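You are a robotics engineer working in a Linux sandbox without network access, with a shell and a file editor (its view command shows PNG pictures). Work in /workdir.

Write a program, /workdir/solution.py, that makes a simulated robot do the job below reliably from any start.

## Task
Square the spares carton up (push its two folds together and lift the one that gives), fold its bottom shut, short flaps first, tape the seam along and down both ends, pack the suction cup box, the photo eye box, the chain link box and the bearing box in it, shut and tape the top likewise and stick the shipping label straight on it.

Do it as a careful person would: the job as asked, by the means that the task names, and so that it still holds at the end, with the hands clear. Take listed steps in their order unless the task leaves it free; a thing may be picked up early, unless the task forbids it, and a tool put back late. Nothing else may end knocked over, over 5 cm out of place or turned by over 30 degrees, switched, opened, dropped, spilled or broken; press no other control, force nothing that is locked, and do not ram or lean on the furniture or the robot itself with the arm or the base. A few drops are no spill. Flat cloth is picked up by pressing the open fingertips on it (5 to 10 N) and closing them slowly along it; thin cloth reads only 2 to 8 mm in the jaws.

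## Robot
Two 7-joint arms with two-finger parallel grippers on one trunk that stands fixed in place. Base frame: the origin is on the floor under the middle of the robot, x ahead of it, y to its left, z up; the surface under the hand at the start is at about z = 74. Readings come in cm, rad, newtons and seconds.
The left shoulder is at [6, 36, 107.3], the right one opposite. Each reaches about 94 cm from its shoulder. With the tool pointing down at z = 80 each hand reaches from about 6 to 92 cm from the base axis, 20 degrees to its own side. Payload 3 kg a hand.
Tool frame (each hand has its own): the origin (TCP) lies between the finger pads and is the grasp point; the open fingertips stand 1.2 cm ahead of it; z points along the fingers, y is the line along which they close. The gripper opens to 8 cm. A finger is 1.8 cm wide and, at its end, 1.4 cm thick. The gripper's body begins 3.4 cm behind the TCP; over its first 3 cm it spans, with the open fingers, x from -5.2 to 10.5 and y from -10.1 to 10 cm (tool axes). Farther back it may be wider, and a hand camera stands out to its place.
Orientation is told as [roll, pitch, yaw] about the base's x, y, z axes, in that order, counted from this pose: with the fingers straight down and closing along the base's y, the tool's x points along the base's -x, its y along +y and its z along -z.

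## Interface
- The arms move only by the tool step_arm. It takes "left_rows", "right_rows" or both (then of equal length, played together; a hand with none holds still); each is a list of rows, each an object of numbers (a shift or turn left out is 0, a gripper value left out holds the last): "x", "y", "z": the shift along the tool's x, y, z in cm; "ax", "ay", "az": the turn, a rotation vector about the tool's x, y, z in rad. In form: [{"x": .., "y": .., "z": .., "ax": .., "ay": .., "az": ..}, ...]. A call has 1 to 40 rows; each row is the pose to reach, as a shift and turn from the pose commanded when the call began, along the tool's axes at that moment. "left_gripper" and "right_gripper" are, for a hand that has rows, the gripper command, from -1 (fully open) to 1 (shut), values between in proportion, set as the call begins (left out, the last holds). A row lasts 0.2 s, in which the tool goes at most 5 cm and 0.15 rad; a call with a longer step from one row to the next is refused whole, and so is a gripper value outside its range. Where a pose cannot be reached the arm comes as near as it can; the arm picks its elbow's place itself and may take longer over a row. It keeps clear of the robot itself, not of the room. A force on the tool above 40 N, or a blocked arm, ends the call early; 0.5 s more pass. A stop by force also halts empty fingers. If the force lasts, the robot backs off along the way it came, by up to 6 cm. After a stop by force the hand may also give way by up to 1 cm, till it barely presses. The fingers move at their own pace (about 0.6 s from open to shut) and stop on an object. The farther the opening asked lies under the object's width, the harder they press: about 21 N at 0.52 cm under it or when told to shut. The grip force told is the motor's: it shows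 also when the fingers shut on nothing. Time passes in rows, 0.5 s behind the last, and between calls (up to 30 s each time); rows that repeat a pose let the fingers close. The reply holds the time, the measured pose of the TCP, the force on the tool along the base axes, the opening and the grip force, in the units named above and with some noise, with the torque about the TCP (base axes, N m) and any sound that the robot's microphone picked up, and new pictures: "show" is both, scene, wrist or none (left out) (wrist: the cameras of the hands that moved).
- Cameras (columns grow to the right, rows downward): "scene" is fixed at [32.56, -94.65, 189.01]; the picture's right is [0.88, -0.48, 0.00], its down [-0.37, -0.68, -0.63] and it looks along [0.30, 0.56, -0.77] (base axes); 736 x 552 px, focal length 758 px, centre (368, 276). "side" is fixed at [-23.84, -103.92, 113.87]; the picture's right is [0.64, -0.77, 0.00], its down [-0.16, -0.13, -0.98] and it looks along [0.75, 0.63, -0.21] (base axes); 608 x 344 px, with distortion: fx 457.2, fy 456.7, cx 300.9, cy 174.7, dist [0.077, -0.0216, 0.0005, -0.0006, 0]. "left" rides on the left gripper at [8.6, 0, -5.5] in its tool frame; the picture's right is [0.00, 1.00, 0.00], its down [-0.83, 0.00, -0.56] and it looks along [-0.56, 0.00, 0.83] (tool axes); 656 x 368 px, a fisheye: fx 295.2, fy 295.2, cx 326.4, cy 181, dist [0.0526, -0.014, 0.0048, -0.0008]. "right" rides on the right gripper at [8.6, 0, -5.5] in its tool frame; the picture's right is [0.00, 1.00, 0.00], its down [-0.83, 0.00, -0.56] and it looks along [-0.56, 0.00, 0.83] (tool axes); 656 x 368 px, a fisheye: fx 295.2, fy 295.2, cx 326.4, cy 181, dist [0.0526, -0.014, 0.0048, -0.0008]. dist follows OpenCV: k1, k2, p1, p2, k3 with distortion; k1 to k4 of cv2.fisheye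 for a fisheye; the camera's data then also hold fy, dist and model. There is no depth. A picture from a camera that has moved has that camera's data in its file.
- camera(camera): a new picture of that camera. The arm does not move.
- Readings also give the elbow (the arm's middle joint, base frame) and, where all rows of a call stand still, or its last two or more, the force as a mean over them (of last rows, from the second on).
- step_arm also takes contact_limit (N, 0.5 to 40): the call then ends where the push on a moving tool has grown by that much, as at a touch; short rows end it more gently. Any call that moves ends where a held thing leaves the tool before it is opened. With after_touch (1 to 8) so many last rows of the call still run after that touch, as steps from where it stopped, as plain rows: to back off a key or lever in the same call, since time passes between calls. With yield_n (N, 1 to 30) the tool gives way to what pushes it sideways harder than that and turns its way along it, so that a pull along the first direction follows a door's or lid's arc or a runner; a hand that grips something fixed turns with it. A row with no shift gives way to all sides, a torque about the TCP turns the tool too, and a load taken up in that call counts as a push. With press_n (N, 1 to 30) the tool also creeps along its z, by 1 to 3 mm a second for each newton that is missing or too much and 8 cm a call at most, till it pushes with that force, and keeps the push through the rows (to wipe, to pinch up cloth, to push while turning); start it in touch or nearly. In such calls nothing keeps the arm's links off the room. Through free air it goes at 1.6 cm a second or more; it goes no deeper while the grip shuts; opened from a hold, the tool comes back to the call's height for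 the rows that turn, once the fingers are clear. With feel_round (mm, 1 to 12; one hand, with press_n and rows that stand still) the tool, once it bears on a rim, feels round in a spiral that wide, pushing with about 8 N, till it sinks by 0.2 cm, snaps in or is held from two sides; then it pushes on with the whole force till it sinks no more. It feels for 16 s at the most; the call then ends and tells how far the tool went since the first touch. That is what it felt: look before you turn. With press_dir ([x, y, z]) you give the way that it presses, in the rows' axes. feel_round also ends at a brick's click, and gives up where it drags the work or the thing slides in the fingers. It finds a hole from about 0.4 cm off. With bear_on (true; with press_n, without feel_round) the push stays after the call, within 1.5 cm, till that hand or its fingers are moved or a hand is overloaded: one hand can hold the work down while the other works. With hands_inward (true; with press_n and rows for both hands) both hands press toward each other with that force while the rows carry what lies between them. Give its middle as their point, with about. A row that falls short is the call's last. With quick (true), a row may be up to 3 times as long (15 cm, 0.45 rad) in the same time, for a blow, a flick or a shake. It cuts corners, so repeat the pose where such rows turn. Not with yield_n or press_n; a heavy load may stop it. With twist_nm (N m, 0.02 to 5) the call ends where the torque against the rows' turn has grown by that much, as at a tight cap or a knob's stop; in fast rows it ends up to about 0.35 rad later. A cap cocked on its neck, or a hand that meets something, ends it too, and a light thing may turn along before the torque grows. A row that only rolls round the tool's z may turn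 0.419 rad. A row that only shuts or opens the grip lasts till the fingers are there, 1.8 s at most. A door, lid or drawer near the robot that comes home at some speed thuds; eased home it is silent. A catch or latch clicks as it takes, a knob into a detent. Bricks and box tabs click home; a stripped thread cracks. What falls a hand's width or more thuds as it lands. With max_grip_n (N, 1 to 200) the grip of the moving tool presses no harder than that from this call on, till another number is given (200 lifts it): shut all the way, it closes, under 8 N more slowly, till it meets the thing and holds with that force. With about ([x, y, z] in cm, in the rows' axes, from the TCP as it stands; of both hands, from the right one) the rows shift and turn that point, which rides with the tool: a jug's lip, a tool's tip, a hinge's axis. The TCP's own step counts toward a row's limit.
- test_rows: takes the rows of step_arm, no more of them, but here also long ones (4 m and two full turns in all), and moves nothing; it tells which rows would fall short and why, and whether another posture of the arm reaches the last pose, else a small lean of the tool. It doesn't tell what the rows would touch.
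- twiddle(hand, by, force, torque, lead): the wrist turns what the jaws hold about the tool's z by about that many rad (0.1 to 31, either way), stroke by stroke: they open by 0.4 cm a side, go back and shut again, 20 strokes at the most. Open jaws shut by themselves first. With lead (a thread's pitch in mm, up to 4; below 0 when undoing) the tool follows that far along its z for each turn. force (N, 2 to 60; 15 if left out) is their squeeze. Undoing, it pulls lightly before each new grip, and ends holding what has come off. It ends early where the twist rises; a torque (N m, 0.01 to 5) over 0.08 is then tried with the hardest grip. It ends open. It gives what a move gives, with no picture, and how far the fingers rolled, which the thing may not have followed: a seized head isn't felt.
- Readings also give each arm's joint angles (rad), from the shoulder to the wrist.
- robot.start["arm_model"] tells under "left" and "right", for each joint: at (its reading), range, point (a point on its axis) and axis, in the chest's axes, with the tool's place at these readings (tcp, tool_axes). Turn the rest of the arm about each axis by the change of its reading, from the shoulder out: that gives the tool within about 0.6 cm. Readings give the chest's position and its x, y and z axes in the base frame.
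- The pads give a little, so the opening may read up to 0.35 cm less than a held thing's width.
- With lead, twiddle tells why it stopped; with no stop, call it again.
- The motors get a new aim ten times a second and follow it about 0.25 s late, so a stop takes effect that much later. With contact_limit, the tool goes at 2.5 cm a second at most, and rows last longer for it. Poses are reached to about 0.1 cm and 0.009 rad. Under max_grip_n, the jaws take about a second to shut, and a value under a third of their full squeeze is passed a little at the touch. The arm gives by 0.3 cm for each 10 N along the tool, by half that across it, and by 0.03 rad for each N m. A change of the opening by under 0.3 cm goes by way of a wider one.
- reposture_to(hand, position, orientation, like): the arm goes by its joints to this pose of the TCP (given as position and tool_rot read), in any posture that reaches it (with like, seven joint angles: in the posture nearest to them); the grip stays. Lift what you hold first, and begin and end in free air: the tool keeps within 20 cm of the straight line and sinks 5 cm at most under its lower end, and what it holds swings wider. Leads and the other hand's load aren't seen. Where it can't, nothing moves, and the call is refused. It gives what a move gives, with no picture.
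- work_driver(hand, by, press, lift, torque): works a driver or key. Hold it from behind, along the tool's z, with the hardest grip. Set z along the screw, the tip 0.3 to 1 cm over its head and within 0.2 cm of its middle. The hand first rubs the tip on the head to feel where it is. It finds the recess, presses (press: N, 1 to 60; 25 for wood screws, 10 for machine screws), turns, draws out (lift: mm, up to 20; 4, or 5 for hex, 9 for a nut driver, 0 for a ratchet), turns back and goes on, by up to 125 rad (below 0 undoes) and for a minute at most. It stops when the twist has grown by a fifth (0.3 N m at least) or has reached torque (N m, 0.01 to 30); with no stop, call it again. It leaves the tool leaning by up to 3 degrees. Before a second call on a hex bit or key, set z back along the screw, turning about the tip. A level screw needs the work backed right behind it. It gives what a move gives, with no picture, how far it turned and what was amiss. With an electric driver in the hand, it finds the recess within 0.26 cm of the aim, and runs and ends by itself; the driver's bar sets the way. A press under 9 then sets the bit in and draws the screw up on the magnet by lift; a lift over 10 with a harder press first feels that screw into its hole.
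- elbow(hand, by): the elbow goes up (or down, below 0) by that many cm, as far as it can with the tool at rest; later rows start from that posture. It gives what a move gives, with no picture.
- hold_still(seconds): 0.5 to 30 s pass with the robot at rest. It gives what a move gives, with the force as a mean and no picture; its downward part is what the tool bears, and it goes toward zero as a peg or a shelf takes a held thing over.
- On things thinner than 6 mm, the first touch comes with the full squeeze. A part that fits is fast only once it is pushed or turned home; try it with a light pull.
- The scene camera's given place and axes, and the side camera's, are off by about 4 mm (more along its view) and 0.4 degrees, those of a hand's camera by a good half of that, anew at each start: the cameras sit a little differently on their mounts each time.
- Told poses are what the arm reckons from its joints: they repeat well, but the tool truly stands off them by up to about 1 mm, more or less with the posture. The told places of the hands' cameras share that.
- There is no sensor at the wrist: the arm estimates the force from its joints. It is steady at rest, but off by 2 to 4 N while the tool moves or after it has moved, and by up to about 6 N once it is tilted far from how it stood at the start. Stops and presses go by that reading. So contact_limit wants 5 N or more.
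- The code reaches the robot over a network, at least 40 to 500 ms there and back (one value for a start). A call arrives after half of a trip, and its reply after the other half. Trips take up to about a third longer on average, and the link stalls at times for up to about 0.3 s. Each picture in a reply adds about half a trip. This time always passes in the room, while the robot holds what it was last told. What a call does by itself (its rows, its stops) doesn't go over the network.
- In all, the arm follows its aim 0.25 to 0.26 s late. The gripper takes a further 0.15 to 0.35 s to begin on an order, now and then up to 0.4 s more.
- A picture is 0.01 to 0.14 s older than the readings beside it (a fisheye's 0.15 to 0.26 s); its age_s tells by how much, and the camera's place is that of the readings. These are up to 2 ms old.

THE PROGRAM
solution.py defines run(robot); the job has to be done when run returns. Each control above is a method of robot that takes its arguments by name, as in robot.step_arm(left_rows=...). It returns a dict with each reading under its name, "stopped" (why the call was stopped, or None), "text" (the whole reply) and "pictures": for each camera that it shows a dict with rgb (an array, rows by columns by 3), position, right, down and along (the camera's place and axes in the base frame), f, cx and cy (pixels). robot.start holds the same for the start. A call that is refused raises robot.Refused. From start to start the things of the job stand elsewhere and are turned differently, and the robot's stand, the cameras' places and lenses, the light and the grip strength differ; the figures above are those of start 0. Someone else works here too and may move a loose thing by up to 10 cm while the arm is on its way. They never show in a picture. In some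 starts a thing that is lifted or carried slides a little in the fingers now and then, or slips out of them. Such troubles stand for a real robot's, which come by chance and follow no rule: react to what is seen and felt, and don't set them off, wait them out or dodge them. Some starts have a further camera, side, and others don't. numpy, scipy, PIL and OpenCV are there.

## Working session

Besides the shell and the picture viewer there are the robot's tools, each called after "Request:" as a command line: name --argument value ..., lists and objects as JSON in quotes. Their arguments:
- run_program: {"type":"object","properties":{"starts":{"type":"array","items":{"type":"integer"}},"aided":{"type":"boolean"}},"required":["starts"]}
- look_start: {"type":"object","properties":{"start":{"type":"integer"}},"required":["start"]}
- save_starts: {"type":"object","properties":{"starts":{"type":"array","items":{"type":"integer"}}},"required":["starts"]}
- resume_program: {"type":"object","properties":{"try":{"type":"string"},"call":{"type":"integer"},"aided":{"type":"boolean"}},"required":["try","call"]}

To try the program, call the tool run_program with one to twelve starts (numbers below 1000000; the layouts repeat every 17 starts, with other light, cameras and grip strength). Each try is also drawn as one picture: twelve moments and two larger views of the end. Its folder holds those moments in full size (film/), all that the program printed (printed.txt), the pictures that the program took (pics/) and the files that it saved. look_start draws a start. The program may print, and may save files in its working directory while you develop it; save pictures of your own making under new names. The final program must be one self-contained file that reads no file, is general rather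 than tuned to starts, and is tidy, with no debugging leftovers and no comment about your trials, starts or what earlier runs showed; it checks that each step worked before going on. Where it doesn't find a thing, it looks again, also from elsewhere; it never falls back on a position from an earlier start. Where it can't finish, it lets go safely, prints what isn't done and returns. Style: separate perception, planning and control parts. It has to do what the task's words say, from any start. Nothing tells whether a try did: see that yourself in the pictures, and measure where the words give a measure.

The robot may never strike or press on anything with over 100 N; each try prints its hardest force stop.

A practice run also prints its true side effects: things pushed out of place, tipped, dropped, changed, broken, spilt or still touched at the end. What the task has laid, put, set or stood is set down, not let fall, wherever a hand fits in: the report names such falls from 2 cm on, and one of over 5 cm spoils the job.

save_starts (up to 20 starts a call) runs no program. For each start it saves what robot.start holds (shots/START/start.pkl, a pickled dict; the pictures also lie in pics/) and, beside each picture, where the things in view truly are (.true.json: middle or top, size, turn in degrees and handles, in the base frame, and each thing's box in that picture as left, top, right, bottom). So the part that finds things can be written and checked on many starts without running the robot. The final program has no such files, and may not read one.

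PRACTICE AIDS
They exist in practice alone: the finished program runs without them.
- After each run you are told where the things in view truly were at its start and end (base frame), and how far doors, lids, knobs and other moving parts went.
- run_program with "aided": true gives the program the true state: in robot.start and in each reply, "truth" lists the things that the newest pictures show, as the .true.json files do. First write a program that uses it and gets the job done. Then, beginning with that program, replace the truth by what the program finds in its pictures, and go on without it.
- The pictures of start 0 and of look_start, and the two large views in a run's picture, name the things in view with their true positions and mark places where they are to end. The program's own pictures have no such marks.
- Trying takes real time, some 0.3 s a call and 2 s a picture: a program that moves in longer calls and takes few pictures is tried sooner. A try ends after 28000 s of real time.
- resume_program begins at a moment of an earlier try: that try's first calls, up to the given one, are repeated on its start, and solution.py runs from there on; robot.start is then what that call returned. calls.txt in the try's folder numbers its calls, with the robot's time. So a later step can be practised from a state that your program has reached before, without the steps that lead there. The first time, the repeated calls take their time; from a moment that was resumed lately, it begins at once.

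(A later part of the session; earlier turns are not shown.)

```bash
cd /workdir; ls runs | tail -30; for d in runs/05[2-7]*; do n=$(grep -c "held thing left" $d/lines.txt 2>/dev/null); if [ "$n" != "0" ] && [ -n "$n" ]; then echo $d $(grep "TROUBLE.*held thing left" $d/lines.txt | sed -E 's/^(\[[^]]*\]).*\((left|right) hand.*/\1\2/' | tr '\n' ' '); fi; done; cat dev/log.py | head -90
```

```text
055_start46
055_start47
055_start48
055_start49
056_start36
056_start37
056_start39
056_start41
056_start42
056_start44
056_start48
056_start49
057_start36
057_start37
057_start39
057_start41
057_start42
057_start48
057_start50
057_start51
058_start36
058_start52
058_start54
058_start55
058_start57
058_start61
058_start63
058_start66
heldbox.pkl
taped.pkl
runs/052_start37 [1373] TROUBLE s11 stopped in row 9 (right hand): the held thing left the tool < tape:2307 use_gun:2370 run_tape:2392 roll:2383 [ 64. -12. 86.] [ 84. -47. 97.]
runs/055_start45 [126] TROUBLE s1 stopped in row 12 (left hand): the held thing left the tool < shift:2303 set_down:2313 setting_box:1434 [74. 19. 82.] [ 69. -22. 113.] [844] TROUBLE s4 stopped (right hand): the held thing left the tool < return_gun:2411 go_to_start:2127 go:2115 [ 48. 42. 114.] [ 73. -59. 92.] [1580] TROUBLE s9 stopped in row 7 (left hand): the held thing left the tool < pack:2342 put_in:2360 setting_box:1434 [65. 31. 93.] [ 67. -30. 105.] [1905] TROUBLE s11 stopped (right hand): the held thing left the tool < tape:2377 use_gun:2426 go:2115 [ 54. -8. 110.] [ 73. -50. 84.]
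runs/056_start36 [127] TROUBLE s1 stopped in row 14 (left hand): the held thing left the tool < shift:2302 set_down:2312 setting_box:1433 [74. 28. 79.] [ 69. -22. 113.] [816] TROUBLE s4 stopped (right hand): the held thing left the tool < tape:2376 use_gun:2425 go:2114 [ 54. -7. 117.] [ 74. -59. 100.] [1074] TROUBLE s4 stopped in row 8 (right hand): the held thing left the tool < return_gun:2411 returning_gun:1315 [ 48. 42. 114.] [ 71. -70. 80.] [1376] TROUBLE s6 stopped in row 7 (left hand): the held thing left the tool < pack:2341 put_in:2359 setting_box:1433 [66. 31. 91.] [ 54. -56. 110.]
runs/056_start37 [126] TROUBLE s1 stopped in row 9 (left hand): the held thing left the tool < shift:2302 set_down:2312 setting_box:1433 [71. 13. 79.] [ 69. -22. 113.] [231] TROUBLE s1 stopped in row 16 (left hand): the held thing left the tool < shift:2302 set_down:2312 setting_box:1433 [76. 20. 81.] [ 54. -56. 110.] [646] TROUBLE s4 stopped (right hand): the held thing left the tool < tape:2376 use_gun:2425 go:2114 [ 54. -8. 117.] [ 82. -52. 104.] [924] TROUBLE s4 stopped in row 9 (right hand): the held thing left the tool < return_gun:2411 returning_gun:1315 [ 63. -11. 112.] [ 80. -68. 80.] [1456] TROUBLE s7 stopped in row 15 (left hand): the held thing left the tool < pack:2341 put_in:2359 setting_box:1433 [65. 25. 97.] [ 54. -56. 110.]
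runs/056_start42 [221] TROUBLE s1 stopped in row 13 (left hand): the held thing left the tool < shift:2302 set_down:2312 setting_box:1433 [71. 2. 82.] [ 54. -56. 110.] [706] TROUBLE s4 stopped in row 1 (right hand): the held thing left the tool < tape:2376 use_gun:2439 run_tape:2462 feel:2022 [ 64. -12. 94.] [ 82. -45. 96.]
runs/056_start49 [269] TROUBLE s1 stopped in row 7 (left hand): the held thing left the tool < shift:2302 set_down:2312 setting_box:1433 [65. 15. 81.] [ 54. -56. 110.] [819] TROUBLE s4 stopped (right hand): the held thing left the tool < return_gun:2410 go_to_start:2126 go:2114 [ 48. 42. 114.] [ 71. -63. 110.] [1503] TROUBLE s11 stopped (right hand): the held thing left the tool < tape:2376 use_gun:2425 go:2114 [ 54. -8. 110.] [ 76. -54. 108.]
runs/057_start36 [731] TROUBLE s4 stopped in row 1 (right hand): the held thing left the tool < return_gun:2465 go_to_start:2179 returning_gun:1331 [ 48. 42. 114.] [ 65. -71. 92.]
runs/057_start37 [163] TROUBLE s1 stopped in row 19 (left hand): the held thing left the tool < shift:2356 carrying_box:1454 [71. 13. 82.] [ 69. -22. 113.] [1084] TROUBLE s8 stopped in row 3 (left hand): the held thing left the tool < pack:2395 put_in:2413 carrying_box:1454 [79. 18. 81.] [ 54. -56. 110.]
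runs/057_start42 [1098] TROUBLE s7 stopped in row 13 (left hand): the held thing left the tool < pack:2395 put_in:2413 carrying_box:1454 [75. 11. 79.] [ 54. -56. 110.] [1169] TROUBLE s7 stopped in row 14 (left hand): the held thing left the tool < pack:2395 put_in:2413 carrying_box:1454 [74. 9. 92.] [ 54. -56. 110.] [1238] TROUBLE s7 stopped in row 7 (left hand): the held thing left the tool < pack:2395 put_in:2413 carrying_box:1454 [74. 9. 91.] [ 54. -56. 110.] [1532] TROUBLE s9 stopped in row 7 (left hand): the held thing left the tool < pack:2395 put_in:2413 carrying_box:1454 [73. 19. 79.] [ 54. -56. 110.]


# ---------------------------------------------------------------- dev: logging, checkpoints
import resource, pickle, time, os, sys, types, base64, zlib, traceback
def _register():
    m = types.ModuleType('sol'); m.__dict__.update(globals()); sys.modules['sol'] = m
    for c in (Pose, Block, Carton, Box, Spare, Gun, Label, Feeder, Paint, Bench, World, Layout, Picture, Grasp, Waypoint, Stroke): c.__module__ = 'sol'
_init = Picture.__init__
def _pinit(self, data, *a):
    _init(self, data, *a); self.truth = data.get('truth'); self.clock = data.get('clock')
Picture.__init__ = _pinit
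def _get(self): return {**{k: v for k, v in self.__dict__.items() if k in ('hand', 'told', 'pose', 'focal', 'centre', 'bend', 'gap', 'other_arm', 'truth', 'clock')}, 'rgb': self.rgb if isinstance(self.rgb, bytes) else cv2.imencode('.png', self.rgb)[1].tobytes()}
def _set(self, d):
    self.__dict__.update(d); self.rgb = cv2.imdecode(np.frombuffer(d['rgb'], np.uint8), 1)
    if 'occluders' in d: o = d['occluders']; self.gap = norm(o[-1, :3] - o[-5, :3]) - FINGER; o = o[:-len(hand_balls(0))]; self.other_arm = o[o[:, 3] > 0]
Picture.__getstate__, Picture.__setstate__ = _get, _set
def _copy(self): o = object.__new__(Picture); o.__dict__.update(self.__dict__); return o
Picture.__copy__ = _copy
def brief(x):
    if isinstance(x, Carton): return f"C({x.pose.p[0]:.1f},{x.pose.p[1]:.1f},{x.pose.yaw:.0f}){'L' if x.lies else ''} k{x.skew:.0f} f" + ','.join(f'{a:.0f}' for a in x.flaps)
    if isinstance(x, Pose): return f"({x.p[0]:.1f},{x.p[1]:.1f},{x.p[2]:.1f},{x.yaw:.0f})"
    if hasattr(x, 'pose'): return type(x).__name__[0] + brief(x.pose)
    if isinstance(x, World): return f"W {x.bench}"
    if isinstance(x, (dict, tuple)): return ''
    return str(x)[:60]
def refusal(kw):
    h, A = kw['hand'], JOB.arms; a, b = A.joints(h), np.array(kw['like']); o = arm_balls(OTHER[h], A.joints(OTHER[h]), hand_balls(4)); Q = [mix(a, b, t) for t in np.linspace(0, 1, 11)]
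    apart = [distance_between(arm_balls(h, q, hand_balls(4)), o) for q in Q]; z = [forward(h, q)[0].p[2] for q in Q]
    return f"{a.round(2).tolist()}>{b.round(2).tolist()} {A.pose(h).p.round()}>{np.round(kw['position'])} apart {apart[0]:.0f}/{min(apart):.0f}/{apart[-1]:.0f} sink {min(z[0], z[-1]) - min(z):.0f}".replace(', ', ',')
class Proxy:
    def __init__(s, r): s.r, s.start, s.Refused, s.clock, s.n, s.pics = r, r.start, r.Refused, 0, 0, 0
    def __getattr__(s, name):
        def call(**kw):
            s.n += 1
            try: r = getattr(s.r, name)(**kw)
            except s.Refused as e: print(f'  [{s.clock:.0f}] REFUSED', kw.get('hand'), refusal(kw) if 'no way there' in str(e) else name + str(e)[:150]); raise
            s.clock = r.get('clock', s.clock)
            if name == 'camera':
                s.pics += 1
                for p in r['pictures'].values(): p['truth'] = r.get('truth'); p['clock'] = s.clock
            h = str(r.get('heard') or '').replace('rip', '').strip(', ')
            if h: print(f'  [{s.clock:.0f}] heard', h)
            return r
        return call
LOG = []; RESUME = None; STOP = 99; QUIET = ('track_carton',); _print = print; LINES = []
def print(*a, end='\n'):
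    s = ' '.join(map(str, a)); LINES.append(s + end)
    if os.environ.get('DRY') or 'VERBOSE' in globals() or any(k in s for k in ('TROUBLE', 'GUN', 'REFUSED', 'DONE', 'FAILED', 'clock', 'Error', 'None', 'False', 'thud', 'OFF', 'SLID', 'ON LID')): _print(s, end=end)
def light(x):
    if isinstance(x, Picture):
        if '_light' not in x.__dict__: o = copy(x); o.__dict__.pop('edges', 0); o.rgb = cv2.imencode('.png', x.rgb)[1].tobytes(); x._light = o
        return x._light
    if isinstance(x, World): return replace(x, boxes=dict(x.boxes), packed=dict(x.packed))
    return type(x)(map(light, x)) if type(x) in (list, tuple) else x
def against_truth(name, a, out):
    """error of a finding; '' where no truth is given"""
    P = a[0]
    if not hasattr(out, 'pose') or not truth_of(P): return ''
    if name == 'find_packed': out = replace(out, pose=a[1].pose @ out.pose)
    if isinstance(out, Carton):
        t = true_carton(P, out)
        if t is None: return ''
        f = 0 if name == 'track_carton' or out.flaps == SHUT else np.abs(np.subtract(t.flaps, out.flaps))[::1 + (min(out.flaps[::2]) > 25)].max()
        d, g = t.pose.distance(out.pose), t.pose.angle(out.pose); return f'e{d:.1f}/{g:.0f}/{f:.0f}' + (' OFF ' + brief(t)) * bool(d > .6 or g > 3 or f > 8 or abs(t.skew - out.skew) > 4)
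    if isinstance(out, Gun):
        t = next((t for n, t in truth_of(P).items() if 'gun' in n and 'handles' in t), None)
        if t is None: return ''
        c, h = out.pose.to_local(t['centre']), out.pose.to_local(t['handles'][0]) - (-9.35, -1.75, 0); r = c + (c - h) * 1.5
        return f'e{norm(c):.1f} roller{r.round(1)}' + ' OFF' * bool(norm(r) > .8)
    if isinstance(out, Box): t = true_box(P, next(s for s in SPARES if s.paint == out.paint)); t = t and t.turned_like(out)
    else: t = true_label(P)
    if t is None: return ''
    d, g = t.pose.distance(out.pose), abs(wrapped(t.pose.yaw - out.pose.yaw, 180)); return f'e{d:.1f}/{g:.0f}' + (' OFF ' + brief(t)) * bool(d > .6 or g > 5)
DEPTH = [0]
def logged(name):
    fn = globals()[name]
    def call(*a, **k):
        if DEPTH[0]: return fn(*a, **k)
        t = time.process_time(); DEPTH[0] += 1
        try: out = fn(*a, **k)
        finally: DEPTH[0] -= 1
        LOG.append((STEP, name, light(a), k, light(out)))
        try: e = against_truth(name, a, out)
        except Exception as x: e = repr(x)
        if name == 'find_held' and out: e += f' slid {(a[2].to_local(out.pose.p) - a[2].to_local(a[1].pose.p)).round(1)} {out.pose.angle(a[1].pose):.0f}' + ' SLID' * bool(out.pose.distance(a[1].pose) > 1)
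        if name == 'find_label' and out: e += ' ON LID ' + brief(a[1].inverse() @ out.pose)
        if name == 'is_taped': e += str(np.round(tape_cover(a[0], replace(a[1], flaps=SHUT)), 2))
        print(f'  [{ROBOT.clock:.0f}]', name, *(s.name[:2] for s in a if isinstance(s, Spare)), brief(out), e, *([f'{time.process_time() - t:.0f}s'] if time.process_time() - t > 5 else []))
        return out
    globals()[name] = call
```

```bash
cd /workdir; cp -r src /tmp/src_ctx13_start; cat src/5b_finding.py; cat dev/sub.py; cat dev/plan17.py | head -30
```

```text
# ============================================== perception: finding the things

SLIGHTLY = (0.5, 0.5, 3.0)      # spreads of a shift and a turn


def likely_places(pictures, points, paint, radius, count, around=()):
    """Middles of the patches of a paint, of about that radius, among a grid of points."""
    votes, weights = 0.0, 0.1
    for picture in pictures:
        weight = picture.shows(points, around) * (45 / norm(points - picture.pose.p).clip(min=45)) ** 2
        votes, weights = votes + weight * picture.read(picture.tint(paint), points)[0], weights + weight
    patches = np.subtract(*(cv2.GaussianBlur(votes / weights, (0, 0), size * radius, borderType=cv2.BORDER_CONSTANT) for size in (1.4, 3)))
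    peaks = (patches == cv2.dilate(patches, np.ones((9, 9)))) & (patches > max(0.012, 0.15 * patches.max()))
    return points[peaks][np.argsort(-patches[peaks])[:count]]


def nearest_views(pictures, thing, around, count=3):
    points = thing.outline().mean(1)
    return sorted(pictures, key=lambda picture: -picture.shows(points, around).sum() / picture.pose.distance(thing.pose))[:count]


def best_fit(pictures, guesses, span, turn, around=(), pivot=None, least=(0.2, 0.3)):
    """The best of some guesses at a rigid thing, fitted; None unless its edges and its paint agree at least so well."""
    def fitted(guess):
        views = nearest_views(pictures, guess, around)
        return searched(views, searched(views, guess, span, turn, 0.8, around, pivot), 0.6, 8, 0.3, around, pivot)

    found = max(map(fitted, guesses), key=lambda found: agreement(pictures, found, around), default=None)
    if found is None:
        return None
    found = refined(pictures, partial(found.slid, pivot or at(*found.pose.p)), SLIGHTLY, around)
    return found if np.greater(agreement(pictures, found, around)[1:], least).all() else None


def ways_to_lie(spare, x, y, ground):
    sizes = [spare.size[first:] + spare.size[:first] for first in range(3)]
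    return [Box(at(x, y, ground + size[2] / 2), size, spare.paint) for size in sizes]


def find_box(pictures, world, spare):
    places = likely_places(pictures, world.bench.grid(0.7 * spare.size[2]), spare.paint, 3.0, 4)
    guesses = [box for x, y, _ in places for box in ways_to_lie(spare, x, y, BENCH_Z)]
    return best_fit(pictures, guesses, 3.2, 90, world.solids(without=[world.boxes.get(spare)]))


def find_gun(pictures, world):
    around, guesses = world.solids(without=[world.gun]), []
    for height, axes in Gun.WAYS_TO_REST:
        for place in likely_places(pictures, world.bench.grid(height), TAPE, 5.0, 3, around):
            gun = Gun(at(*place, axes) @ at(*-Gun.ROLL))
            guesses.append(searched(nearest_views(pictures, gun, around), gun, 4.5, 180, 1.5, around, at(*place)))
    guesses.sort(key=lambda gun: agreement(pictures, gun, around, 0.9))
    return best_fit(pictures, guesses[-5:], 1.6, 10, around, least=(0.14, 0.25))


def find_feeder(pictures, world):
    places = likely_places(pictures, world.bench.grid(Feeder.HEIGHT), WHITE, 4.0, 4)
    return best_fit(pictures, [Feeder(at(*place)) for place in places], 3.2, 70, world.solids(without=[world.feeder]))


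def find_label(pictures, place):
    return best_fit(pictures, [Label(place)], 4.8, 40)


def find_held(pictures, thing, tool):
    """A thing between the fingers, where it may have slid and turned."""
    return best_fit(pictures, [thing], 2.4, 25, pivot=tool @ at(axes=rx(90)))


def reshaped(pictures, carton, around=()):
    """The carton with its walls and flaps at the angles that the pictures show."""
    def best(options):
        return max(options, key=lambda option: agreement(pictures, option, around, 0.4).total + 2 * (option is options[0]))

    def vary(x, y, yaw, skew, *flaps):
        return replace(carton.moved(x, y, yaw), flaps=tuple(np.add(carton.flaps, flaps))).with_skew(carton.skew + skew)

    if carton.flaps == SHUT:
        return refined(pictures, replace(carton, skew=90.0).moved, SLIGHTLY, around)
    for which in () if carton.lies else (BACK_FLAP, FRONT_FLAP, LEFT_FLAP, RIGHT_FLAP):
        carton = best([carton] + [carton.with_flap(which, angle) for angle in range(-95, 96, 5)])
    return refined(pictures, vary, SLIGHTLY + (3,) * 5, around)


def find_carton(pictures, world, guesses):
    """The carton in about one of the guessed shapes, near where it was guessed or, failing that, farther off."""
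    around = world.solids(without=[world.carton])

    def fitted(guess, span, turn):
        views = nearest_views(pictures, guess, around)
        return reshaped(views, searched(views, searched(views, guess, span, turn, 1.2, around), 1.2, 6, 0.4, around), around)

    for span, turn, enough in ((2.4, 10, 0.3), (13, 50, 0.22)):
        found = max((fitted(guess, span, turn) for guess in guesses), key=lambda found: agreement(pictures, found, around))
        if agreement(pictures, found, around).edges > enough:
            return found
    return None


def track_carton(pictures, carton, around=()):
    """The carton's exact place, if it still stands about where it did."""
    near, far = (refined(pictures, searched(pictures, guess, 1.5, 5, 0.5, around).moved, SLIGHTLY, around)
                 for guess in (carton, searched(pictures, carton, 11, 20, 1.2, around)))
    here, there = agreement(pictures, near, around), agreement(pictures, far, around)
    return near if here.edges > 0.23 and (here.total > there.total or near.pose.distance(far.pose) < 0.5) else None


def find_packed(pictures, carton, spare):
    """A box in the open carton, told in the carton's frame."""
    walls, floor = carton.solids(), carton.pose.p[2] + FLOOR
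    x, y = np.mgrid[-HALF_WIDTH:HALF_WIDTH:0.5, -HALF_LENGTH:HALF_LENGTH:0.5]
    places = likely_places(pictures, carton.pose.to_base(np.dstack([x, y, 0 * x])), spare.paint, 3.0, 2)
    guesses = [box for x, y, _ in places for ground in (floor, floor + 3.1) for box in ways_to_lie(spare, x, y, ground)]
    box = best_fit(pictures, guesses, 3.2, 90, walls)
    if box is None:
        return None
    box = refined(pictures, box.moved, SLIGHTLY + (0.5,), walls)
    return replace(box, pose=carton.pose.inverse() @ box.pose)


def tape_cover(pictures, carton):
    """For the seam and both its ends, the share that is seen to differ from the card on either side."""
    def covered(picture, lines):
        layers = np.log(cv2.GaussianBlur(picture.rgb, (0, 0), 1.2) + 8.0).transpose(2, 0, 1)
        card, tape = 100 * picture.read(layers, lines[..., None, :], np.arange(3))[0].reshape(2, 2, -1, 3)
        seen = picture.shows(lines.reshape(-1, 3), carton.solids()).reshape(4, -1).all(0)
        return seen & (norm(card[:, None] - tape).min((0, 1)) > 0.2)

    parts = zip(*(carton.tape_lines(aside) for aside in (-5.0, 5.0, -0.8, 0.8)))
    return [np.any([covered(picture, np.array(lines)) for picture in pictures], 0).mean() for lines in parts]


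def is_taped(pictures, carton):
    return carton.flaps == SHUT and np.greater(tape_cover(pictures, carton), (0.7, 0.87, 0.7)).all()


def find_flat_carton(pictures, bench):
    guesses = [Carton.lying(x, y, 0) for x, y, _ in likely_places(pictures, bench.grid(1.0), CARD, 10.0, 3)]
    guesses = [searched(nearest_views(pictures, guess, ()), guess, 15, 60, 1.5) for guess in guesses]
    return best_fit(pictures, guesses, 1.6, 6, least=(0.2, -1))


def find_bench(pictures):
    def edge(start, end, direction, places):
        line = pieces_of(np.linspace((*start, BENCH_Z), (*end, BENCH_Z), 60)) + places[0] * np.array(direction)
        shifts = np.outer(places - places[0], direction)
        return places[np.argmax(sum(seen.nearness(0.3, shifts).sum(1) for seen in sightings(pictures, line, ())))]

    return Bench(edge((0, -70), (0, 20), (1, 0, 0), np.arange(48, 64, 0.25)), edge((60, 0), (105, 0), (0, 1, 0), np.arange(15, 60, 0.25)))


def find_world(pictures):
    world = World(find_bench(pictures))
    world.carton = find_flat_carton(pictures, world.bench)
    world.feeder = find_feeder(pictures, world)
    world.gun = find_gun(pictures, world)
    for spare in SPARES:
        world.boxes[spare] = find_box(pictures, world, spare)
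    return world if len(world.things()) == 3 + len(SPARES) else None


def calibrated(pictures, world):
    """How the cameras sit on their mounts, and the world, such that pictures from all sides agree."""
    def changed(change):
        mountings = {hand: Pose(part[:3], Rotation.from_rotvec(part[3:], degrees=True).as_matrix())
                     for hand, part in zip(HANDS, change[:12].reshape(2, 6))}
        carton, gun, feeder, *boxes = (thing.moved(*part) for thing, part in zip(world.things(), change[12:].reshape(-1, 3)))
        return mountings, World(world.bench, carton, gun, feeder, dict(zip(SPARES, boxes)))

    def scene(change):
        mountings, things = changed(change)
        return [picture.remounted(mountings[picture.hand]) for picture in pictures], things

    return changed(best_change(scene, (0.15, 0.15, 0.25, 0.15, 0.15, 0.15) * 2 + SLIGHTLY * len(world.things()), reaches=(3, 2, 1.5, 1.2, 1.2)))
def sub(f,a,b):
    f='/workdir/'+f; s=open(f).read(); assert s.count(a)==1,(f,a,s.count(a)); open(f,'w').write(s.replace(a,b))
def between(f,a,b,new):
    f='/workdir/'+f; s=open(f).read(); i=s.index(a); j=s.index(b,i) if b else len(s); open(f,'w').write(s[:i]+new+s[j:])
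import sys, time; sys.path.insert(0,'/workdir/dev')
import subprocess; subprocess.run(['/workdir/src/mk.sh','/tmp/m.py']); exec(open('/tmp/m.py').read())
from layouts import load
import os, pickle
EDGE={11:58,12:58.5,16:58.5}; LEFTE=[38,44,38,33,33,38,27,27,36,48,38,48,43,33,33,27,48]
def truths():
    if not os.path.exists('/tmp/T.pkl'): pickle.dump([load(i)[1] for i in range(17)],open('/tmp/T.pkl','wb'))
    return pickle.load(open('/tmp/T.pkl','rb'))
def world_of(i):
    T=truths()[i]; t=T['spares carton']; a=wrapped(t['yaw']+90); c=np.array(t['centre'])+rz(a)@[0,-7.5,0]
    g=[t for n,t in T.items() if 'gun' in n][0]; l=T['shipping label']
    return World(Bench(54,LEFTE[i]),Carton.lying(c[0],c[1],a),Gun(at(*g['centre'],rz(g['yaw']))),Feeder(at(*l['centre'],rz(l['yaw']+90))),{s:Box(at(*T[s.name]['centre'],rz(T[s.name]['yaw'])),s.size,s.paint) for s in SPARES})
def f(c): return f"({c.pose.p[0]:.0f},{c.pose.p[1]:.0f},{c.pose.yaw:.0f})"
if __name__=='__main__':
  for i in map(int,sys.argv[1:]) if sys.argv[1:] else range(17):
    t0=time.time(); w=world_of(i); L=Layout(w); t1=time.time()
    print(i,*[f(getattr(L,k)) for k in 'opening standing folding taping turned packing'.split()],end=' | ')
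    for _ in range(14):
        bad=sorted([s for s,b in w.boxes.items() if not well_placed(w,L,s,b)],key=lambda s:-w.boxes[s].pose.p[1])
        if not bad: break
        for s in bad:
            p=shifting_plan(w,L,s)
            if p: print(s.name[:2],p[0].hand[0],f(w.boxes[s]),'>',f(p[1]),end='; '); w.boxes[s]=p[1]; break
        else:
            for s in bad:
                r=sliding_plan(w,s)
                if r:
                    (h,a),(_,b)=[next(iter(r[k].waypoints[0].poses().items())) for k in (2,3)]; new=replace(w.boxes[s],pose=w.boxes[s].pose.moved(*(b.p-a.p)[:2]))
                    print(s.name[:2],'SLIDE',h[0],f(w.boxes[s]),'>',f(new),f'{np.degrees(np.arccos(-a.R[2,2])):.0f}/{a.heading:.0f}',end='; '); w.boxes[s]=new; break
            else:
```

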